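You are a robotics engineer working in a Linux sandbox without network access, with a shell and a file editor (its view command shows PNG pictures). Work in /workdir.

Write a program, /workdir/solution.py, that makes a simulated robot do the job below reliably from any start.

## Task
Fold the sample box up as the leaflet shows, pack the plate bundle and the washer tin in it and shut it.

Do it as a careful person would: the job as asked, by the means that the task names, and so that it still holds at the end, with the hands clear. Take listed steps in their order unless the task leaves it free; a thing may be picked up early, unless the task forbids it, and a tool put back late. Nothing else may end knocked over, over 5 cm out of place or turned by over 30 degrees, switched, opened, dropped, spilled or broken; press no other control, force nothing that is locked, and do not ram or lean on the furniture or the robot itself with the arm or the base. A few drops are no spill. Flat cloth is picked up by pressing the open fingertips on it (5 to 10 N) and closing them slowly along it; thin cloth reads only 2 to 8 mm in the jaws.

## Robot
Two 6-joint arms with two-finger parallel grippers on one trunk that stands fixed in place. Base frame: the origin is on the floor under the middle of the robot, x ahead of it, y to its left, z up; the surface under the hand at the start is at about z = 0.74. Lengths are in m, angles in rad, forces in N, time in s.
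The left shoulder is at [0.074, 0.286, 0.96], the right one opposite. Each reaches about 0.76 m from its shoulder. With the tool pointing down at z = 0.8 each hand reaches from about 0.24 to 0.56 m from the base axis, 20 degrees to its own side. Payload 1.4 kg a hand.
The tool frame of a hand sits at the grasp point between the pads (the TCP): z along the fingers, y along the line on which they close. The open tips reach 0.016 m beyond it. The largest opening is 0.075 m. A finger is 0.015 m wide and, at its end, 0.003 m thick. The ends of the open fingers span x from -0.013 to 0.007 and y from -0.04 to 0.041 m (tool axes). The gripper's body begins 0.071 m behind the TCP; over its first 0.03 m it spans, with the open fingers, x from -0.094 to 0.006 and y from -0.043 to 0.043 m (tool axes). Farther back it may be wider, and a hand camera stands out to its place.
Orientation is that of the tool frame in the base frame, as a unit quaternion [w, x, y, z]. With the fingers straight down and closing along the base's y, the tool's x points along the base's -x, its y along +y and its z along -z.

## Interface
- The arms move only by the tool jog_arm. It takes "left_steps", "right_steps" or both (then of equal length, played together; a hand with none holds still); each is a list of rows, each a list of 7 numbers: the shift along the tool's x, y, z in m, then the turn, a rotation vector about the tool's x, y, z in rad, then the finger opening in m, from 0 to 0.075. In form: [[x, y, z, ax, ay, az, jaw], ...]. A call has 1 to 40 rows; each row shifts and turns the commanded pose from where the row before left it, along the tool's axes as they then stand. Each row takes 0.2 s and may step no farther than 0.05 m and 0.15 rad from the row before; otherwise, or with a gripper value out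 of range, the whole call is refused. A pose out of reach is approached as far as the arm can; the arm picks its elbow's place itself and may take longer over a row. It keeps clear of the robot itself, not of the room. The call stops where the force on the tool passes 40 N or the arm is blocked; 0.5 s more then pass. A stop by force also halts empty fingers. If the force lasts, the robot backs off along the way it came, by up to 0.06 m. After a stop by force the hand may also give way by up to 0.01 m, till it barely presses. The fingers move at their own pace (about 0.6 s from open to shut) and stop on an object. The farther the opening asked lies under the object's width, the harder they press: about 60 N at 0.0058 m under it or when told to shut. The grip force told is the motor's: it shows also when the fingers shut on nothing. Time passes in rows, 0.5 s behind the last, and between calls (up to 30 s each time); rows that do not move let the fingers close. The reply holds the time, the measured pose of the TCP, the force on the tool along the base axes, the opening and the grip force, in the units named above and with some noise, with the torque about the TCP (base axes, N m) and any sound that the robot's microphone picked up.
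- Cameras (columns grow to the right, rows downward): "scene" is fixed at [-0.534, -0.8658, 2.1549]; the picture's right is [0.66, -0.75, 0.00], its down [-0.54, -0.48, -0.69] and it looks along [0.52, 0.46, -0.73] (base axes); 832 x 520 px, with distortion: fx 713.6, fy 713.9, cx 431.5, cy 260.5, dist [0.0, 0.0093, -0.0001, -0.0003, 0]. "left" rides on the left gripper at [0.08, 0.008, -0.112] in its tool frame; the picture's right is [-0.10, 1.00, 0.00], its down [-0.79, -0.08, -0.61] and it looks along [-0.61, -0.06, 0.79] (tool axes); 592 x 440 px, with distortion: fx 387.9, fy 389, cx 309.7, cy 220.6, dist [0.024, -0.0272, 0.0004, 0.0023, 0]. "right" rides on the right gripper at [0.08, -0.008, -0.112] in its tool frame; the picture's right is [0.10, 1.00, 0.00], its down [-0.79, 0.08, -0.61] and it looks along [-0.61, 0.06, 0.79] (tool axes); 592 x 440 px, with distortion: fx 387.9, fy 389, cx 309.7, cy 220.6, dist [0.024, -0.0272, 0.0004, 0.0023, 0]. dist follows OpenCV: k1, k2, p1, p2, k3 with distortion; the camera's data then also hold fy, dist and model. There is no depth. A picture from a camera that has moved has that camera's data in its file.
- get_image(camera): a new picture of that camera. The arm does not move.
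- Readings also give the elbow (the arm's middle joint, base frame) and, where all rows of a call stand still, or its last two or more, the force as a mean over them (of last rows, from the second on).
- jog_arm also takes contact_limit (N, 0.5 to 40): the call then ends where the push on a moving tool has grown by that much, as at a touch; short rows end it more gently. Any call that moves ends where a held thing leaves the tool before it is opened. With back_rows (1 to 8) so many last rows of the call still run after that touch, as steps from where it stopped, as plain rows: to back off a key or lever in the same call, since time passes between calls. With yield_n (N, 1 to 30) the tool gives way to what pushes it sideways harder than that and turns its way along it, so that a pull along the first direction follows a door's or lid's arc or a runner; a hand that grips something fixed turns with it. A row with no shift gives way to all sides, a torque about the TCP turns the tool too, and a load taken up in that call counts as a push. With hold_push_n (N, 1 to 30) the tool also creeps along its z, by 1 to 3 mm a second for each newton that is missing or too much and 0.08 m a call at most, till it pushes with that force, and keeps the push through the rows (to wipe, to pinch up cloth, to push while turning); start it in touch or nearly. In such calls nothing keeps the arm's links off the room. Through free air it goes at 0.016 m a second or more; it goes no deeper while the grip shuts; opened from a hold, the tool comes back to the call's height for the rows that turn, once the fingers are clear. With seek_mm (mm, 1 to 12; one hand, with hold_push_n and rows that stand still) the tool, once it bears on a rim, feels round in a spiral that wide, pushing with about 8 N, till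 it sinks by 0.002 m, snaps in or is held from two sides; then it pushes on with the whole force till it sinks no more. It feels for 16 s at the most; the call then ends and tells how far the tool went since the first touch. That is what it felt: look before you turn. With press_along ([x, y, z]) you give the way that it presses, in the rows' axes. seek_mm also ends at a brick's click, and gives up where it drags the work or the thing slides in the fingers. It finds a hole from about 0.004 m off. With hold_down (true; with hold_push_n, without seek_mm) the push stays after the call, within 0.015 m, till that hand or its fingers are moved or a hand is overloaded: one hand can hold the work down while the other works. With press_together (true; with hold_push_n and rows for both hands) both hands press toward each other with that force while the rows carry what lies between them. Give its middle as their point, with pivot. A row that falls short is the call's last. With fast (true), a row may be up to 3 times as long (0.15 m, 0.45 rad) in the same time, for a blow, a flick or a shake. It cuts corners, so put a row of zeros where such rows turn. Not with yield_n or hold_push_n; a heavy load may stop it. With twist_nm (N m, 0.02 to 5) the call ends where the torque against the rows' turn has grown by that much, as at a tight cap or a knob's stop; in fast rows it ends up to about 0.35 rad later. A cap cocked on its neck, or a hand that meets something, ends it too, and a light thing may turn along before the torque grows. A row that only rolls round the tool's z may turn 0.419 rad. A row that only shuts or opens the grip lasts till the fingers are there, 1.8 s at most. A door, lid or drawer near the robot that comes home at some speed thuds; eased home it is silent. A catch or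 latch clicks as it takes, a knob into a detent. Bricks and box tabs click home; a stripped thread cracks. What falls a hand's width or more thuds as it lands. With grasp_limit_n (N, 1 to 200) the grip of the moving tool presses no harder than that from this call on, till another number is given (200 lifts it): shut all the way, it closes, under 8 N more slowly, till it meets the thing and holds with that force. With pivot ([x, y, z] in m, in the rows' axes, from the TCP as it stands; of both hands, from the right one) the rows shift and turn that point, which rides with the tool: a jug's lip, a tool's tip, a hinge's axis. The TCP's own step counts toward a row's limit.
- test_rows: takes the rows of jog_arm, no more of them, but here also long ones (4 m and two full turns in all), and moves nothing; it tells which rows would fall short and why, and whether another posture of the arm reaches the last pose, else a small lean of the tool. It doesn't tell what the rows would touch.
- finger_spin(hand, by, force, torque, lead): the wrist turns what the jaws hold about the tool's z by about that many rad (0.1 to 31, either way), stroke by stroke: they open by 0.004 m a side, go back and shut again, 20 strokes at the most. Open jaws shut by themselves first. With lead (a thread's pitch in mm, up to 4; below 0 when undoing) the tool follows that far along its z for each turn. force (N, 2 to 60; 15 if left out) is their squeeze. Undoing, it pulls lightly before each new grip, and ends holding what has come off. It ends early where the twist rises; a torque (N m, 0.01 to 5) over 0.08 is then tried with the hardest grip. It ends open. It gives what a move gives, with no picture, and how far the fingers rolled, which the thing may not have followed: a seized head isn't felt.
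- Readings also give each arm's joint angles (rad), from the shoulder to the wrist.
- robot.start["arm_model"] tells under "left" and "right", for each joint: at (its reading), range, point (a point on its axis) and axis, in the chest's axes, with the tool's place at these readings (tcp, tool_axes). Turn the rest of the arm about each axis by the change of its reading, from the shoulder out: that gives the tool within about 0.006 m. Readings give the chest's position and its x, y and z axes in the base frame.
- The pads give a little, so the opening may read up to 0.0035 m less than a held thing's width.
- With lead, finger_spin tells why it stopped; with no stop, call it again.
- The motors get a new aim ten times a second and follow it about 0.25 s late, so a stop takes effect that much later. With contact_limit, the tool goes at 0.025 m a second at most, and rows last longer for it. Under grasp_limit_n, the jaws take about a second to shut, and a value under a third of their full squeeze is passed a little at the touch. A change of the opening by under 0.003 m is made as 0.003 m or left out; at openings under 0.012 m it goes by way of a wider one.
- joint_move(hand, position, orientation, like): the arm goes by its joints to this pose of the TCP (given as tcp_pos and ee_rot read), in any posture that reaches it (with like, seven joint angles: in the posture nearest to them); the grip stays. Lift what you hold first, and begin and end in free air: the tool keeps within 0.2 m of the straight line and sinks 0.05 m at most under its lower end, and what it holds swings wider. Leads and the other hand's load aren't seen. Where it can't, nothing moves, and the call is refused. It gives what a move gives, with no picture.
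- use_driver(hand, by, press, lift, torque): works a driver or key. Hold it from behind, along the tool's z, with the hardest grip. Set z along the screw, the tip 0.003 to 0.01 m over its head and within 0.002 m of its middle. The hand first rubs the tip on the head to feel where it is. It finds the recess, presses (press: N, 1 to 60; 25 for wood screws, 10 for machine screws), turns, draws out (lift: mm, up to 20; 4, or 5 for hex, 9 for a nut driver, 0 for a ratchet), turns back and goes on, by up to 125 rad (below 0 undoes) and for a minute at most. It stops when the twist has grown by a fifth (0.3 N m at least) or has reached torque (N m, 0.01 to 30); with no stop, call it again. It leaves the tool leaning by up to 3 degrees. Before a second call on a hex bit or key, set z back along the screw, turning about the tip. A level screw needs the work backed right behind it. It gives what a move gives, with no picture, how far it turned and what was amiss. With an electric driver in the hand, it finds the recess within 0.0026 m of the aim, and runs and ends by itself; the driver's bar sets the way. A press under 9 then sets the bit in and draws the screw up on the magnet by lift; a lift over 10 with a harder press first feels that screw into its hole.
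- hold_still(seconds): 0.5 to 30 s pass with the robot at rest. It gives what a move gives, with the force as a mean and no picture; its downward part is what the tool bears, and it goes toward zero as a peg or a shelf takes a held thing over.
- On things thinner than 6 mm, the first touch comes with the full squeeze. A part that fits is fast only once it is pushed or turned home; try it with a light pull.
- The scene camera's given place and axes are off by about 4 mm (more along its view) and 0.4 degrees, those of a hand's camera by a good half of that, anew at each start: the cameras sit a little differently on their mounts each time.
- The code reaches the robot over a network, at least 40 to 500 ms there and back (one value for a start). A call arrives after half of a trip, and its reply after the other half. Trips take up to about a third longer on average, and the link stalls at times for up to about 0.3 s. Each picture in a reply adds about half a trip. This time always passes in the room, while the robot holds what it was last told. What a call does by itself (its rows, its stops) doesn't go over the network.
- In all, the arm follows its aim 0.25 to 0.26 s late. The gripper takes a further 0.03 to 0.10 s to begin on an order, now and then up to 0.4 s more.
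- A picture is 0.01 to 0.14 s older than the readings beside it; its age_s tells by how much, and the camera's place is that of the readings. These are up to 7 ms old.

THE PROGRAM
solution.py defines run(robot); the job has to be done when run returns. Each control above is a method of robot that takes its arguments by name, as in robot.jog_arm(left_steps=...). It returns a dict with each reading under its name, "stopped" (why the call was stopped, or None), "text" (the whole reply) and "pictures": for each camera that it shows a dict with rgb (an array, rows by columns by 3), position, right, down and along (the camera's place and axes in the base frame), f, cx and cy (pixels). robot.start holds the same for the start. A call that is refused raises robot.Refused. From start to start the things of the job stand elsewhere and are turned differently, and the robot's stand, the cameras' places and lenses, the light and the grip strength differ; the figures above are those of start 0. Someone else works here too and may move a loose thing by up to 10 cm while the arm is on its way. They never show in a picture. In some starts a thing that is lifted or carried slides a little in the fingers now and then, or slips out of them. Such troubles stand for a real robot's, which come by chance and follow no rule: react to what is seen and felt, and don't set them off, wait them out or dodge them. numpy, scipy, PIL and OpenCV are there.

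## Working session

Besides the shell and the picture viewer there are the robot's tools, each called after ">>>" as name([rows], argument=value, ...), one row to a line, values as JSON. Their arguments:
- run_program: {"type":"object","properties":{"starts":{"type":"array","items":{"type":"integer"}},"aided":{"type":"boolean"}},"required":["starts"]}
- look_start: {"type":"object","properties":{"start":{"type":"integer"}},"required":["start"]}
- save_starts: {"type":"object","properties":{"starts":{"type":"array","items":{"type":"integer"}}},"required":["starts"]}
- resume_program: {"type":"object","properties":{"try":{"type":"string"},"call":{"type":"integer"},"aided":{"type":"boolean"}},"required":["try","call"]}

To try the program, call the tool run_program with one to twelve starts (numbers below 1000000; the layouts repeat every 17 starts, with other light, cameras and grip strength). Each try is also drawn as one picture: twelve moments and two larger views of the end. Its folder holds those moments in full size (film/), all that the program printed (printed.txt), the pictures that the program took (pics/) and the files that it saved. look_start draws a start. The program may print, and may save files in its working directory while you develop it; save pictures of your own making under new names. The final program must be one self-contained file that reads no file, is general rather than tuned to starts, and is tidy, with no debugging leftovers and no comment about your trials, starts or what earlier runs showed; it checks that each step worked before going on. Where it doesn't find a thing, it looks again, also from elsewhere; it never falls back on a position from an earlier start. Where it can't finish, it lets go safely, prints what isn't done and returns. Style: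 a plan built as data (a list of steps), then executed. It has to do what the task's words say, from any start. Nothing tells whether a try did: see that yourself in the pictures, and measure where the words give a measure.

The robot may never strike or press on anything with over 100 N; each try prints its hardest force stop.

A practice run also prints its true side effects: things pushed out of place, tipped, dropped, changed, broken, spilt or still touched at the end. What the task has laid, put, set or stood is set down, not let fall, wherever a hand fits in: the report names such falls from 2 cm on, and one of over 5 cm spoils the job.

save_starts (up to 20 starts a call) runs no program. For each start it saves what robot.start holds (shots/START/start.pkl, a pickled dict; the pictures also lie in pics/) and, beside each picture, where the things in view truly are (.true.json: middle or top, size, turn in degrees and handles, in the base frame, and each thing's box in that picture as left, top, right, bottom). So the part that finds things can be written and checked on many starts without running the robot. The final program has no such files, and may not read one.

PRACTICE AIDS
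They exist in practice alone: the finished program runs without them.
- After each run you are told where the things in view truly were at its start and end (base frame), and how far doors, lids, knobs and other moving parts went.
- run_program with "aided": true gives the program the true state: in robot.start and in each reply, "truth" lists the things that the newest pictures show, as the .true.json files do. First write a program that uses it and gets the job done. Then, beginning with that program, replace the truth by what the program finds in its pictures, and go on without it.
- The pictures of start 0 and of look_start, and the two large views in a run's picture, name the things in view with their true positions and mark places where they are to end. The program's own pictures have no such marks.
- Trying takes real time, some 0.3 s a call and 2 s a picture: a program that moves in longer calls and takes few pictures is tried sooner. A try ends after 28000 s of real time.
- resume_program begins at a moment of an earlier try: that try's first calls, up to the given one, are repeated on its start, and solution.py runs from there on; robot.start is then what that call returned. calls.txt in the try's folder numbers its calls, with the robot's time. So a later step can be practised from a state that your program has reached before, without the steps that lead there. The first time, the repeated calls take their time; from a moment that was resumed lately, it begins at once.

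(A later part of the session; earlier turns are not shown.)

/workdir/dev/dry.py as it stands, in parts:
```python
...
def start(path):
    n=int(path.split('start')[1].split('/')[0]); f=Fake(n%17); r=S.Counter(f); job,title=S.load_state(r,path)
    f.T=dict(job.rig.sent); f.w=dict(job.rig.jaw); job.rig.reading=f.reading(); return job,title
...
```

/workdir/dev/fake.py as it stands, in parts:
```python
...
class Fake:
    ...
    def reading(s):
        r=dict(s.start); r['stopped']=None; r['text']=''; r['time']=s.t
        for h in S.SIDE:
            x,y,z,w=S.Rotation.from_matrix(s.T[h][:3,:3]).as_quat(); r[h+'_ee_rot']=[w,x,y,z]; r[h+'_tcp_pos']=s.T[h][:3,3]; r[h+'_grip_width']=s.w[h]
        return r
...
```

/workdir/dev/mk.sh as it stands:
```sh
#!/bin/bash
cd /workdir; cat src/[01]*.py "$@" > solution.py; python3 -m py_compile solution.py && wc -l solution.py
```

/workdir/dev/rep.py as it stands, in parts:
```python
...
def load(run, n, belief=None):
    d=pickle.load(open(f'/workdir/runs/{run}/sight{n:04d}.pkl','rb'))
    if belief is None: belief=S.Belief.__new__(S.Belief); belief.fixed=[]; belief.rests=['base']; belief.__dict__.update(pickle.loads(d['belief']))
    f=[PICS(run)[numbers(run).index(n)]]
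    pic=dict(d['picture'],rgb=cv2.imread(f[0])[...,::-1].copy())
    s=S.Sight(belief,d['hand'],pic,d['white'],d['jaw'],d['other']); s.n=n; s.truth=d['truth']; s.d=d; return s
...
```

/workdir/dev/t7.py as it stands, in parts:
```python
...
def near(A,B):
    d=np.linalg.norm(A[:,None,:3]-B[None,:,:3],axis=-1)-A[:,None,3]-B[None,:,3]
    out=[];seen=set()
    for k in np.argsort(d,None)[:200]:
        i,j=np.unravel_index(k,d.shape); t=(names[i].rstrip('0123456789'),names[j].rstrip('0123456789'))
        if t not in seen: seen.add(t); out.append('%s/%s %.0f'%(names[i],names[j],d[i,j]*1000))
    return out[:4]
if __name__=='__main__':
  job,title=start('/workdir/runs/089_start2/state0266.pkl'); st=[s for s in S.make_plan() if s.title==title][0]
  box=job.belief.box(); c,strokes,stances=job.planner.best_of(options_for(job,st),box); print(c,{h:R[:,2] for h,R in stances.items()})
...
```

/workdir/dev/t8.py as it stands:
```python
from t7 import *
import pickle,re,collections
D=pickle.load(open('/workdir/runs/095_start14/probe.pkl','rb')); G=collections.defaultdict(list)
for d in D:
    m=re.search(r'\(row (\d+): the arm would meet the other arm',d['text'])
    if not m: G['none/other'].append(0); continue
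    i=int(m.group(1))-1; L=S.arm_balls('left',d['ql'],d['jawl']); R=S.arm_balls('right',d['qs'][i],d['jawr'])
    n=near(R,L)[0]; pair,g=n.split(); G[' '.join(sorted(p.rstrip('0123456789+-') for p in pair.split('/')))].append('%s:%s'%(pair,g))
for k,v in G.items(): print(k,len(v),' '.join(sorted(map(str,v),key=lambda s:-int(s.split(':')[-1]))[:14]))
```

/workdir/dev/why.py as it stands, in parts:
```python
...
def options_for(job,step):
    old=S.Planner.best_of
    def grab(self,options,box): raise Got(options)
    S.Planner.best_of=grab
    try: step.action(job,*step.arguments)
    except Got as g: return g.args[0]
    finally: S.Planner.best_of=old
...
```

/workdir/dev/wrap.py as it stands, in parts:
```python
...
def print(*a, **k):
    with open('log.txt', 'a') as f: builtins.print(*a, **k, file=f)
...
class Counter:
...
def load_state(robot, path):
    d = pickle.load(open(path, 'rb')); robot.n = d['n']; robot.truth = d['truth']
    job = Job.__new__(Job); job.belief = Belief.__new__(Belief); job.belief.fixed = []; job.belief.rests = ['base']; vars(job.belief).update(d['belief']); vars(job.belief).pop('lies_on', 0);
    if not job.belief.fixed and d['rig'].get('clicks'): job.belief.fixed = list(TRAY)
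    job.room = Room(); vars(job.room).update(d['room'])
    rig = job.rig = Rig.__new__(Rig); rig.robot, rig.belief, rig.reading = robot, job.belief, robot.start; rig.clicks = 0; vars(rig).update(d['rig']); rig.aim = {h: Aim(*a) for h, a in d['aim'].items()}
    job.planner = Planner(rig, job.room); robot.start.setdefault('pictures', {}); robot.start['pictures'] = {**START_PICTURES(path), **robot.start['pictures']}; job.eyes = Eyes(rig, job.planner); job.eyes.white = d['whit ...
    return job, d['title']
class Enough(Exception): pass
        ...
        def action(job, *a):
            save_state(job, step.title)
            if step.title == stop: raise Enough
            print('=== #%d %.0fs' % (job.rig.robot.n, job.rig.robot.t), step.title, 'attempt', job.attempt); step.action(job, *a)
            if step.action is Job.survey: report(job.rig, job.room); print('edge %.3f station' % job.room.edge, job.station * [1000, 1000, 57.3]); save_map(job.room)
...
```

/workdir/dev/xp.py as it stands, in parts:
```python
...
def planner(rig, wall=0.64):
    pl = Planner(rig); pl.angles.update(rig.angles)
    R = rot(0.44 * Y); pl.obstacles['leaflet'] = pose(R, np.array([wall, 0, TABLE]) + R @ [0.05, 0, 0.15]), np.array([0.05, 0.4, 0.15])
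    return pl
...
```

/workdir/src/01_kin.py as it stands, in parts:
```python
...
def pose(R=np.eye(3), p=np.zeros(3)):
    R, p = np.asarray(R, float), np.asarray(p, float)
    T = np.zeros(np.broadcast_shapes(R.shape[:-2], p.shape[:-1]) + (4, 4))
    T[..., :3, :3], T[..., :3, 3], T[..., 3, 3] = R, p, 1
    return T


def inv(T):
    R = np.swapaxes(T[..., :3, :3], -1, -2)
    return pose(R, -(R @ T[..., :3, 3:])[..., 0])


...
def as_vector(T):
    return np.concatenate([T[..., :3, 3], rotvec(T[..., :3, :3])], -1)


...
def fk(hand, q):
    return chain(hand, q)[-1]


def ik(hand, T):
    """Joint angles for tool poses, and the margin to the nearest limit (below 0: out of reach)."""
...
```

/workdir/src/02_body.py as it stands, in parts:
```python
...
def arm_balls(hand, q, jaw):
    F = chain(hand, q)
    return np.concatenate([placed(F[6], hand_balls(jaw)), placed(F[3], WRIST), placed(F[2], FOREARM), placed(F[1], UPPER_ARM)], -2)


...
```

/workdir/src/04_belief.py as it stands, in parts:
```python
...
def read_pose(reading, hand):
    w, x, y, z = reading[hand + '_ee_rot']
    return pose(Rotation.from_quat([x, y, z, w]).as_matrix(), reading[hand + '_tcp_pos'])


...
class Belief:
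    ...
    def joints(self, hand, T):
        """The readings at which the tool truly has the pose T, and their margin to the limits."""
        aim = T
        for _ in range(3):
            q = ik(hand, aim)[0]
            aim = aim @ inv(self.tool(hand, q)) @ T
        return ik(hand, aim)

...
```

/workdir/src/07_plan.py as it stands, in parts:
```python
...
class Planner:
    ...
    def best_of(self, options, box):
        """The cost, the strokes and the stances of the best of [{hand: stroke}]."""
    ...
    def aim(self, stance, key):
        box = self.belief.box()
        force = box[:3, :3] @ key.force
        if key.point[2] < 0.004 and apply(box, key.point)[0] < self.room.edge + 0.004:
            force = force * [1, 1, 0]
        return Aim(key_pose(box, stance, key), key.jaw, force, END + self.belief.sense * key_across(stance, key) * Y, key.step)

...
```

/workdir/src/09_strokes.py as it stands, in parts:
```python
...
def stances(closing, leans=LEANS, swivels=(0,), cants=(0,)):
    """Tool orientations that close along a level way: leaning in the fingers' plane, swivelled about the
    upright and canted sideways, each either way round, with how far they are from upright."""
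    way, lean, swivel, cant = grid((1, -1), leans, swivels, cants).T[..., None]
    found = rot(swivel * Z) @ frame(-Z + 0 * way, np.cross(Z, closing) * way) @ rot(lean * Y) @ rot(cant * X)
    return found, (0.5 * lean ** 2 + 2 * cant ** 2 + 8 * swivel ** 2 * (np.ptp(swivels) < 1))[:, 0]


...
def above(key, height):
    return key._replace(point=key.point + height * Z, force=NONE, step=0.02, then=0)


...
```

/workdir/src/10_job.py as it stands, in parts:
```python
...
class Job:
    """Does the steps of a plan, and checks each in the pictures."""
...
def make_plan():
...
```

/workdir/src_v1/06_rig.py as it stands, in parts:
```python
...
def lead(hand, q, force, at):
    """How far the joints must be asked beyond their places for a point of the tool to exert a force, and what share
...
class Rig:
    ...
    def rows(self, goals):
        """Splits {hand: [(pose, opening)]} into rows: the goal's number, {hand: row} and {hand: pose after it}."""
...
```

>>> resume_program(try="088_start14", call=24)

```text
start 14: the program crashed; ended at 42 s after 0 calls; force stops 0; side effects: none; picture: runs/095_start14/film.png
truly, at the start (base frame, m): sample box middle [0.487, 0.222, 0.741], turned 161.0 degrees; plate bundle middle [0.425, -0.236, 0.748], turned 11.0 degrees; sample box inside top [0.487, 0.221, 0.743], turned 161.0 degrees; washer tin middle [0.516, -0.222, 0.748], turned -92.0 degrees; sample box lid flap middle [0.388, -0.074, 0.741], turned to 0.0 degrees (shut 90.0, open 0.0); folded work shirt middle [0.49, 0.596, 0.769], turned -89.0 degrees; folded work shirt middle [0.507, 0.601, 0.749], turned -91.0 degrees; sample box right front ear middle [0.414, 0.361, 0.741], turned to -0.0 degrees (shut 90.0, open 0.0); sample box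 lid middle [0.419, 0.02, 0.741], turned to 0.0 degrees (shut 90.0, open 0.0); sample box left lid wing middle [0.516, -0.016, 0.741], turned to 0.0 degrees (shut 90.0, open 0.0); sample box right lid wing middle [0.32, 0.05, 0.741], turned to 0.0 degrees (shut 90.0, open 0.0); sample box inner wall middle [0.542, 0.384, 0.741], turned to -0.0 degrees (shut 90.0, open 0.0); sample box wall top middle [0.532, 0.355, 0.741], turned to -0.0 degrees (shut 90.0, open 0.0); sample box right side middle [0.379, 0.259, 0.741], turned to -0.0 degrees (shut 90.0, open 0.0); sample box front wall middle [0.522, 0.326, 0.741], turned to -0.0 degrees (shut 90.0, open 0.0); sample box back wall middle [0.453, 0.119, 0.741], turned to -0.0 degrees (shut 90.0, open 0.0)
truly, at the end (base frame, m): sample box middle [0.487, 0.222, 0.741], turned 161.0 degrees; plate bundle middle [0.425, -0.236, 0.748], turned 11.0 degrees; sample box inside top [0.487, 0.221, 0.743], turned 161.0 degrees; washer tin middle [0.516, -0.222, 0.748], turned -92.0 degrees; sample box front wall middle [0.522, 0.326, 0.741], turned to -0.0 degrees (shut 90.0, open 0.0); sample box wall top middle [0.532, 0.355, 0.741], turned to -0.0 degrees (shut 90.0, open 0.0); sample box inner wall middle [0.542, 0.384, 0.741], turned to -0.0 degrees (shut 90.0, open 0.0); sample box right front ear middle [0.414, 0.361, 0.741], turned to -0.0 degrees (shut 90.0, open 0.0); sample box left front ear middle [0.63, 0.288, 0.741], turned to -0.0 degrees (shut 90.0, open 0.0); sample box right side middle [0.379, 0.259, 0.741], turned to -0.0 degrees (shut 90.0, open 0.0); sample box left side middle [0.596, 0.186, 0.741], turned to -0.0 degrees (shut 90.0, open 0.0); sample box back wall middle [0.453, 0.119, 0.741],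 turned to -0.0 degrees (shut 90.0, open 0.0); sample box lid flap middle [0.388, -0.074, 0.741], turned to 0.0 degrees (shut 90.0, open 0.0); sample box right back ear middle [0.345, 0.157, 0.741], turned to 0.0 degrees (shut 90.0, open 0.0); sample box left back ear middle [0.561, 0.084, 0.741], turned to 0.0 degrees (shut 90.0, open 0.0); sample box left lid wing middle [0.516, -0.016, 0.741], turned to 0.0 degrees (shut 90.0, open 0.0)
truly, parts that move: sample box lid flap turns from 90 (shut) to 0 (open) degrees: 0 at the start, 0 to 0 on the way, 0 at the end; sample box right front ear turns from 90 (shut) to 0 (open) degrees: -0 at the start, -0 to -0 on the way, -0 at the end; sample box lid turns from 90 (shut) to 0 (open) degrees: 0 at the start, 0 to 0 on the way, 0 at the end; sample box left lid wing turns from 90 (shut) to 0 (open) degrees: 0 at the start, 0 to 0 on the way, 0 at the end; sample box right lid wing turns from 90 (shut) to 0 (open) degrees: 0 at the start, 0 to 0 on the way, 0 at the end; sample box inner wall turns from 90 (shut) to 0 (open) degrees: -0 at the start, -0 to -0 on the way, -0 at the end; sample box wall top turns from 90 (shut) to 0 (open) degrees: -0 at the start, -0 to -0 on the way, -0 at the end; sample box right side turns from 90 (shut) to 0 (open) degrees: -0 at the start, -0 to -0 on the way, -0 at the end
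Traceback (most recent call last):
  File "solution.py", line 2390, in run
    job, _ = load_state(Counter(robot), '/workdir/runs/088_start14/state0024.pkl'); rig = job.rig; rng = np.random.default_rng(1); out = []
             ~~~~~~~~~~^^^^^^^^^^^^^^^^^^^^^^^^^^^^^^^^^^^^^^^^^^^^^^^^^^^^^^^^^^^
  File "solution.py", line 2333, in load_state
    d = pickle.load(open(path, 'rb')); robot.n = d['n']; robot.truth = d['truth']
                    ~~~~^^^^^^^^^^^^
FileNotFoundError: [Errno 2] No such file or directory: '/workdir/runs/088_start14/state0024.pkl'
```

```bash
cd /workdir/dev && cut -c1-300 ../runs/095_start14/log.txt | tail -4; python3 t8.py
```

```text
cut: ../runs/095_start14/log.txt: No such file or directory
Traceback (most recent call last):
  File "/workdir/dev/t8.py", line 3, in <module>
    D=pickle.load(open('/workdir/runs/095_start14/probe.pkl','rb')); G=collections.defaultdict(list)
                  ~~~~^^^^^^^^^^^^^^^^^^^^^^^^^^^^^^^^^^^^^^^^^^^^
FileNotFoundError: [Errno 2] No such file or directory: '/workdir/runs/095_start14/probe.pkl'
```

```bash
cd /workdir && sed -i "s|state0024|state0026|" dev/x.py; dev/mk.sh dev/wrap.py dev/x.py; sed -i 's/095_start14/096_start14/' dev/t8.py
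```

```text
2413 solution.py
```

>>> resume_program(try="088_start14", call=26)

```text
start 14: the program ran to its end; ended at 102 s after 163 calls; force stops 0; side effects: none; picture: runs/096_start14/film.png
truly, at the start (base frame, m): sample box middle [0.487, 0.222, 0.741], turned 161.0 degrees; plate bundle middle [0.425, -0.236, 0.748], turned 11.0 degrees; sample box inside top [0.487, 0.221, 0.743], turned 161.0 degrees; washer tin middle [0.516, -0.222, 0.748], turned -92.0 degrees; sample box lid flap middle [0.388, -0.074, 0.741], turned to 0.0 degrees (shut 90.0, open 0.0); folded work shirt middle [0.49, 0.596, 0.769], turned -89.0 degrees; folded work shirt middle [0.507, 0.601, 0.749], turned -91.0 degrees; sample box right front ear middle [0.414, 0.361, 0.741], turned to -0.0 degrees (shut 90.0, open 0.0); sample box lid middle [0.419, 0.02, 0.741], turned to 0.0 degrees (shut 90.0, open 0.0); sample box left lid wing middle [0.516, -0.016, 0.741], turned to 0.0 degrees (shut 90.0, open 0.0); sample box right lid wing middle [0.32, 0.05, 0.741], turned to 0.0 degrees (shut 90.0, open 0.0); sample box inner wall middle [0.542, 0.384, 0.741], turned to -0.0 degrees (shut 90.0, open 0.0); sample box wall top middle [0.532, 0.355, 0.741], turned to -0.0 degrees (shut 90.0, open 0.0); sample box right side middle [0.379, 0.259, 0.741], turned to -0.0 degrees (shut 90.0, open 0.0); sample box front wall middle [0.522, 0.326, 0.741], turned to -0.0 degrees (shut 90.0, open 0.0); sample box back wall middle [0.453, 0.119, 0.741], turned to -0.0 degrees (shut 90.0, open 0.0)
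truly, at the end (base frame, m): sample box middle [0.487, 0.222, 0.741], turned 161.0 degrees; plate bundle middle [0.425, -0.236, 0.748], turned 11.0 degrees; sample box inside top [0.487, 0.221, 0.743], turned 161.0 degrees; washer tin middle [0.516, -0.222, 0.748], turned -92.0 degrees; sample box right lid wing middle [0.32, 0.05, 0.741], turned to 0.0 degrees (shut 90.0, open 0.0); sample box right back ear middle [0.345, 0.157, 0.741], turned to 0.0 degrees (shut 90.0, open 0.0); sample box lid middle [0.419, 0.02, 0.741], turned to 0.0 degrees (shut 90.0, open 0.0); sample box back wall middle [0.453, 0.119, 0.741], turned to -0.0 degrees (shut 90.0, open 0.0); sample box lid flap middle [0.388, -0.074, 0.741], turned to 0.0 degrees (shut 90.0, open 0.0); sample box right side middle [0.379, 0.259, 0.741], turned to -0.0 degrees (shut 90.0, open 0.0); sample box left lid wing middle [0.516, -0.016, 0.741], turned to 0.0 degrees (shut 90.0, open 0.0); sample box left back ear middle [0.561, 0.084, 0.741], turned to 0.0 degrees (shut 90.0, open 0.0); sample box left side middle [0.596, 0.186, 0.741], turned to -0.0 degrees (shut 90.0, open 0.0); sample box right front ear middle [0.414, 0.361, 0.741], turned to -0.0 degrees (shut 90.0, open 0.0); sample box front wall middle [0.522, 0.326, 0.741], turned to -0.0 degrees (shut 90.0, open 0.0); sample box wall top middle [0.532, 0.355, 0.741], turned to -0.0 degrees (shut 90.0, open 0.0)
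truly, parts that move: sample box lid flap turns from 90 (shut) to 0 (open) degrees: 0 at the start, 0 to 0 on the way, 0 at the end; sample box right front ear turns from 90 (shut) to 0 (open) degrees: -0 at the start, -0 to -0 on the way, -0 at the end; sample box lid turns from 90 (shut) to 0 (open) degrees: 0 at the start, 0 to 0 on the way, 0 at the end; sample box left lid wing turns from 90 (shut) to 0 (open) degrees: 0 at the start, 0 to 0 on the way, 0 at the end; sample box right lid wing turns from 90 (shut) to 0 (open) degrees: 0 at the start, 0 to 0 on the way, 0 at the end; sample box inner wall turns from 90 (shut) to 0 (open) degrees: -0 at the start, -0 to -0 on the way, -0 at the end; sample box wall top turns from 90 (shut) to 0 (open) degrees: -0 at the start, -0 to -0 on the way, -0 at the end; sample box right side turns from 90 (shut) to 0 (open) degrees: -0 at the start, -0 to -0 on the way, -0 at the end
```

```bash
cd /workdir/dev && cut -c1-300 ../runs/096_start14/log.txt | tail -4; python3 t8.py
```

```text
      #35 r grip 0 -> 0.0
      #37 r grip 0 -> 0.0
      #39 r grip 0 -> 0.0
every row is in reach
none/other 140 0 0 0 0 0 0 0 0 0 0 0 0 0 0
f palm 1 f+19/palm2:-3
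palm wrist 4 palm10/wrist2:-2 palm18/wrist2:-4 palm10/wrist2:-5 palm18/wrist2:-6
wrist wrist 3 wrist1/wrist2:-2 wrist2/wrist2:-4 wrist2/wrist2:-5
fore wrist 2 fore6/wrist0:1 fore5/wrist0:-5
```

```bash
cd /workdir/dev && cat > t9.py <<'E'
from t7 import *
import pickle,re,collections
D=pickle.load(open('/workdir/runs/096_start14/probe.pkl','rb'))
print(collections.Counter(re.sub(r'[\d.]+(, \d+)*','N',d['text'])[:150] for d in D))
job,title=start('/workdir/runs/089_start2/state0266.pkl'); st=[s for s in S.make_plan() if s.title==title][0]
box=job.belief.box(); c,strokes,stances=job.planner.best_of(options_for(job,st),box)
def body(h,k,l):
    a=job.planner.aim(stances[h],k); q=job.belief.joints(h,a.pose)[0]; return S.arm_balls(h,q+l*S.lead(h,q,a.force,a.at)[0],a.jaw)
k0,k1=strokes['right'].keys[-2:]
for l in (0,0.5,1):
  L=body('left',strokes['left'].keys[-1],l)
  for s in (0,0.33,0.66,1): print(l,s,near(body('right',k0._replace(point=k0.point+s*(k1.point-k0.point)),1),L))
E
python3 t9.py; grep -h "would meet" ../runs/09[123]*/log.txt | cut -c1-200
```

```text
Counter({'every row is in reach': 140, 'right hand would fall short: row N (row N: the arm would meet the other arm; short by N m and N rad; no clear posture reaches the last pose from here;': 10})
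0 0 ['f-18/palm13 22', 'f+19/palm7 22', 'wrist2/wrist2 24', 'palm10/palm13 30']
0 0.33 ['wrist2/wrist2 28', 'palm10/palm1 29', 'f-16/palm13 30', 'f+19/palm7 31']
0 0.66 ['palm10/palm0 27', 'f-19/palm1 28', 'wrist2/wrist0 34', 'palm10/wrist1 35']
0 1 ['f-19/palm0 25', 'palm10/palm0 25', 'palm10/wrist0 35', 'wrist2/wrist0 38']
0.5 0 ['f-19/palm1 27', 'palm10/palm0 28', 'palm10/wrist1 30', 'wrist2/wrist0 35']
0.5 0.33 ['f-19/palm0 24', 'palm10/palm0 27', 'palm10/wrist0 32', 'wrist2/wrist0 40']
0.5 0.66 ['f-19/palm0 24', 'palm10/wrist0 27', 'palm10/palm0 30', 'palm10/fore8 33']
0.5 1 ['palm10/wrist0 27', 'f-19/fore8 28', 'palm10/fore8 28', 'f-19/palm0 29']
1 0 ['f-19/palm0 25', 'palm10/wrist0 25', 'f-19/wrist0 33', 'palm10/palm0 34']
1 0.33 ['palm10/wrist0 26', 'f-19/fore8 29', 'palm10/fore8 30', 'f-19/palm0 30']
1 0.66 ['f-19/fore8 24', 'palm10/fore8 29', 'f-19/wrist0 32', 'palm10/wrist0 32']
1 1 ['f-19/fore8 24', 'palm10/fore8 33', 'f-18/wrist0 39', 'palm10/wrist0 43']
  ** #313 right hand out of reach, approached as far as the arm can: row 2 (row 2: the arm would meet the other arm; short by 0.01
  ** #313 right hand out of reach, approached as far as the arm can: row 2 (row 2: the arm would meet the other arm; short by 0.00
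  ** #294 right hand out of reach, approached as far as the arm can: row 2 (row 2: the arm would meet the other arm; short by 0.00
```

```bash
cd /workdir && cat > dev/x.py <<'E'
def run(robot):
    raw = robot; job, _ = load_state(Counter(robot), '/workdir/runs/089_start2/state0266.pkl'); rig = job.rig; out = []
    follow = Job.follow
    def probe(self, stances, ways):
        if 'right' not in ways: return follow(self, stances, ways)
        keys = ways['right']; follow(self, stances, {'right': [above(keys[0], 0.03)]})
        rng = np.random.default_rng(0); goal = self.planner.aim(stances['right'], keys[-1]).pose
        for n in range(25):
            G = pose(p=rng.normal(size=3) * 0.02 * (n > 0) + (n > 0) * np.array([0.02, 0.02, 0])) @ goal
            qs = np.linspace(rig.q['right'], self.belief.joints('right', G)[0], 40); at = rig.sent['right']; rows = []
            for p in fk('right', qs): rows.append(as_vector(inv(at) @ p).tolist() + [0.02]); at = p
            out.append(dict(qs=qs, text=raw.test_rows(right_steps=rows)['text'], reading={k: v for k, v in rig.reading.items() if k != 'pictures'}, sent=dict(rig.sent), aim=rig.aim['left'].pose))
        pickle.dump(out, open('probe.pkl', 'wb')); raise Enough
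    Job.follow = probe
    step = [s for s in make_plan() if s.title == 'fold the near wing in'][0]
    with suppress(Enough): step.action(job, *step.arguments)
E
dev/mk.sh dev/wrap.py dev/x.py; cat > dev/t9.py <<'E'
from t7 import *
import pickle,re
D=pickle.load(open('/workdir/runs/097_start2/probe.pkl','rb')); d=D[0]
Ls={'cmd':S.ik('left',d['sent']['left'])[0],'read':S.ik('left',S.read_pose(d['reading'],'left'))[0],'true':S.ik('left',d['aim'])[0]}; print(Ls, d['reading']['left_joint angles'])
for d in D:
    m=re.search(r'\(row (\d+): ([^;]*)',d['text']); i=int(m.group(1))-1 if m else -1
    print(m and m.group(0)[:50],{k:near(S.arm_balls('right',d['qs'][i],0.02),S.arm_balls('left',q,0.035))[0] for k,q in Ls.items()})
E
```

```text
2404 solution.py
```

>>> resume_program(try="089_start2", call=266)

```text
start 2: the program ran to its end; ended at 785 s after 31 calls; force stops 0; side effects: sample box back is still touched; sample box lid is still touched; picture: runs/097_start2/film.png
truly, at the start (base frame, m): sample box middle [0.455, 0.213, 0.741], turned -158.0 degrees; plate bundle middle [0.398, -0.156, 0.748], turned -54.0 degrees; sample box inside top [0.456, 0.211, 0.743], turned -158.0 degrees; washer tin middle [0.525, -0.202, 0.748], turned -101.0 degrees; sample box right side middle [0.349, 0.171, 0.741], turned to -0.0 degrees (shut 90.0, open 0.0); sample box right front ear middle [0.31, 0.271, 0.741], turned to -0.0 degrees (shut 90.0, open 0.0); sample box front wall middle [0.415, 0.315, 0.741], turned to -0.0 degrees (shut 90.0, open 0.0); sample box wall top middle [0.404, 0.343, 0.741], turned to -0.0 degrees (shut 90.0, open 0.0); sample box right back ear middle [0.389, 0.071, 0.741], turned to 0.0 degrees (shut 90.0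, open 0.0); sample box inner wall middle [0.392, 0.372, 0.741], turned to -0.0 degrees (shut 90.0, open 0.0); sample box back wall middle [0.495, 0.111, 0.741], turned to -0.0 degrees (shut 90.0, open 0.0); sample box left side middle [0.561, 0.255, 0.741], turned to -0.0 degrees (shut 90.0, open 0.0); sample box left front ear middle [0.522, 0.355, 0.741], turned to -0.0 degrees (shut 90.0, open 0.0); sample box right lid wing middle [0.439, -0.026, 0.741], turned to 0.0 degrees (shut 90.0, open 0.0); sample box left back ear middle [0.601, 0.155, 0.741], turned to 0.0 degrees (shut 90.0, open 0.0); sample box lid middle [0.534, 0.015, 0.741], turned to 0.0 degrees (shut 90.0, open 0.0)
truly, at the end (base frame, m): sample box middle [0.415, 0.089, 0.785], turned -177.0 degrees; plate bundle middle [0.4, -0.348, 0.748], turned -54.0 degrees; sample box inside top [0.415, 0.087, 0.786], turned -177.0 degrees; washer tin middle [0.571, -0.26, 0.748], turned -101.0 degrees; sample box back wall middle [0.419, -0.008, 0.741], turned to 32.5 degrees (shut 90.0, open 0.0); sample box left back ear middle [0.476, 0.009, 0.766], turned to 86.7 degrees (shut 90.0, open 0.0); sample box lid middle [0.424, -0.111, 0.741], turned to 0.1 degrees (shut 90.0, open 0.0); sample box right back ear middle [0.361, 0.005, 0.766], turned to 88.6 degrees (shut 90.0, open 0.0); sample box left lid wing middle [0.501, -0.111, 0.762], turned to 103.0 degrees (shut 90.0, open 0.0); sample box right lid wing middle [0.321, -0.12, 0.744], turned to 7.4 degrees (shut 90.0, open 0.0); sample box left side middle [0.502, 0.078, 0.809], turned to 89.2 degrees (shut 90.0, open 0.0); sample box right side middle [0.329, 0.07, 0.809], turned to 89.7 degrees (shut 90.0, open 0.0); sample box lid flap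 middle [0.429, -0.21, 0.745], turned to 8.0 degrees (shut 90.0, open 0.0); sample box inner wall middle [0.413, 0.137, 0.849], turned to 89.4 degrees (shut 90.0, open 0.0); sample box wall top middle [0.413, 0.125, 0.874], turned to 89.9 degrees (shut 90.0, open 0.0); sample box front wall middle [0.412, 0.143, 0.853], turned to 89.5 degrees (shut 90.0, open 0.0)
truly, parts that move: sample box right side turns from 90 (shut) to 0 (open) degrees: -0 at the start, -0 to 89.7 on the way, 89.7 at the end; sample box right front ear turns from 90 (shut) to 0 (open) degrees: -0 at the start, -0 to 89.6 on the way, 89.6 at the end; sample box front wall turns from 90 (shut) to 0 (open) degrees: -0 at the start, -0 to 89.5 on the way, 89.5 at the end; sample box wall top turns from 90 (shut) to 0 (open) degrees: -0 at the start, -0 to 89.9 on the way, 89.9 at the end; sample box right back ear turns from 90 (shut) to 0 (open) degrees: 0 at the start, 0 to 88.7 on the way, 88.6 at the end; sample box inner wall turns from 90 (shut) to 0 (open) degrees: -0 at the start, -0 to 89.4 on the way, 89.4 at the end; sample box back wall turns from 90 (shut) to 0 (open) degrees: -0 at the start, -0 to 32.5 on the way, 32.5 at the end; sample box left side turns from 90 (shut) to 0 (open) degrees: -0 at the start, -0 to 89.2 on the way, 89.2 at the end
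```

```bash
cd /workdir/dev && python3 t9.py
```

```text
{'cmd': array([-0.75,  1.26,  1.03,  0.9 ,  0.17, -0.76]), 'read': array([-0.75,  1.13,  0.96,  0.87,  0.15, -0.76]), 'true': array([-0.74,  1.14,  0.93,  0.92,  0.14, -0.76])} [0.745, 1.127, 0.0, 0.956, 0.873, 1.724, 0.757]
None {'cmd': 'f-19/fore8 23', 'read': 'f-19/palm0 23', 'true': 'f-19/palm0 26'}
None {'cmd': 'f-19/fore8 9', 'read': 'f-19/palm0 1', 'true': 'f-19/palm0 4'}
(row 22: the arm would meet the other arm {'cmd': 'f-19/fore7 17', 'read': 'f+11/palm8 21', 'true': 'f+11/palm8 24'}
None {'cmd': 'f-19/fore8 21', 'read': 'palm10/palm0 22', 'true': 'palm10/palm0 25'}
None {'cmd': 'palm10/fore8 27', 'read': 'f+14/palm9 18', 'true': 'f+15/palm9 21'}
None {'cmd': 'f-19/fore8 11', 'read': 'palm10/palm0 14', 'true': 'palm10/palm0 17'}
(row 25: the arm would meet the other arm {'cmd': 'f-19/fore7 15', 'read': 'f+11/palm8 17', 'true': 'f+11/palm8 20'}
(row 33: the arm would meet the other arm {'cmd': 'f-19/fore8 13', 'read': 'f-19/palm0 2', 'true': 'f-19/palm0 5'}
(row 25: the arm would meet the other arm {'cmd': 'f-19/fore7 19', 'read': 'palm10/palm0 21', 'true': 'palm10/palm0 24'}
None {'cmd': 'f-19/fore8 15', 'read': 'f-19/palm0 15', 'true': 'f-19/palm0 18'}
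None {'cmd': 'f-19/fore8 10', 'read': 'palm10/palm0 11', 'true': 'palm10/palm0 15'}
(row 33: the arm would meet the other arm {'cmd': 'f-18/fore8 8', 'read': 'f-19/palm0 3', 'true': 'f-19/palm0 6'}
None {'cmd': 'f-19/fore7 13', 'read': 'f-19/palm0 7', 'true': 'f-19/palm0 10'}
None {'cmd': 'f-9/wrist1 16', 'read': 'f-19/wrist0 -2', 'true': 'f-19/wrist0 -0'}
(row 24: the arm would meet the other arm {'cmd': 'f-19/fore7 15', 'read': 'palm10/fore8 15', 'true': 'palm10/fore8 17'}
None {'cmd': 'f-17/fore7 -5', 'read': 'palm10/fore8 -23', 'true': 'palm10/fore8 -20'}
(row 21: the arm would meet the other arm {'cmd': 'f-19/fore7 17', 'read': 'palm10/fore8 15', 'true': 'palm10/fore8 18'}
None {'cmd': 'f-19/fore7 13', 'read': 'palm10/palm0 15', 'true': 'palm10/palm0 18'}
None {'cmd': 'f-19/fore7 6', 'read': 'palm10/palm0 9', 'true': 'palm10/palm0 12'}
(row 33: the arm would meet the other arm {'cmd': 'f-19/fore8 18', 'read': 'f-19/palm0 16', 'true': 'f-19/palm0 19'}
None {'cmd': 'f-18/fore8 36', 'read': 'palm10/wrist0 20', 'true': 'palm10/wrist0 23'}
None {'cmd': 'f-19/fore8 -5', 'read': 'palm10/palm0 -4', 'true': 'palm10/palm0 -0'}
(row 22: the arm would meet the other arm {'cmd': 'f-19/fore7 17', 'read': 'palm10/fore8 13', 'true': 'palm10/fore8 16'}
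None {'cmd': 'f-19/fore7 23', 'read': 'f+10/palm9 13', 'true': 'f+11/palm9 16'}
None {'cmd': 'f-12/wrist0 11', 'read': 'palm10/wrist0 -7', 'true': 'palm10/wrist0 -4'}
```

```bash
cd /workdir; wc -l src/*; cat dev/mk.sh; cat dev/x.py; ls runs | tail -12
```

```text
   150 src/01_kin.py
    56 src/02_body.py
   115 src/03_card.py
   128 src/04_belief.py
   317 src/05_sight.py
   159 src/06_rig.py
   260 src/07_plan.py
   245 src/08_eyes.py
   318 src/09_strokes.py
   483 src/10_job.py
  2231 total
#!/bin/bash
cd /workdir; cat src/[01]*.py "$@" > solution.py; python3 -m py_compile solution.py && wc -l solution.py
def run(robot):
    raw = robot; job, _ = load_state(Counter(robot), '/workdir/runs/089_start2/state0266.pkl'); rig = job.rig; out = []
    follow = Job.follow
    def probe(self, stances, ways):
        if 'right' not in ways: return follow(self, stances, ways)
        keys = ways['right']; follow(self, stances, {'right': [above(keys[0], 0.03)]})
        rng = np.random.default_rng(0); goal = self.planner.aim(stances['right'], keys[-1]).pose
        for n in range(25):
            G = pose(p=rng.normal(size=3) * 0.02 * (n > 0) + (n > 0) * np.array([0.02, 0.02, 0])) @ goal
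            qs = np.linspace(rig.q['right'], self.belief.joints('right', G)[0], 40); at = rig.sent['right']; rows = []
            for p in fk('right', qs): rows.append(as_vector(inv(at) @ p).tolist() + [0.02]); at = p
            out.append(dict(qs=qs, text=raw.test_rows(right_steps=rows)['text'], reading={k: v for k, v in rig.reading.items() if k != 'pictures'}, sent=dict(rig.sent), aim=rig.aim['left'].pose))
        pickle.dump(out, open('probe.pkl', 'wb')); raise Enough
    Job.follow = probe
    step = [s for s in make_plan() if s.title == 'fold the near wing in'][0]
    with suppress(Enough): step.action(job, *step.arguments)
089_start0
089_start15
089_start16
089_start2
090_start15
091_start2
092_start2
093_start2
094_start14
095_start14
096_start14
097_start2
```

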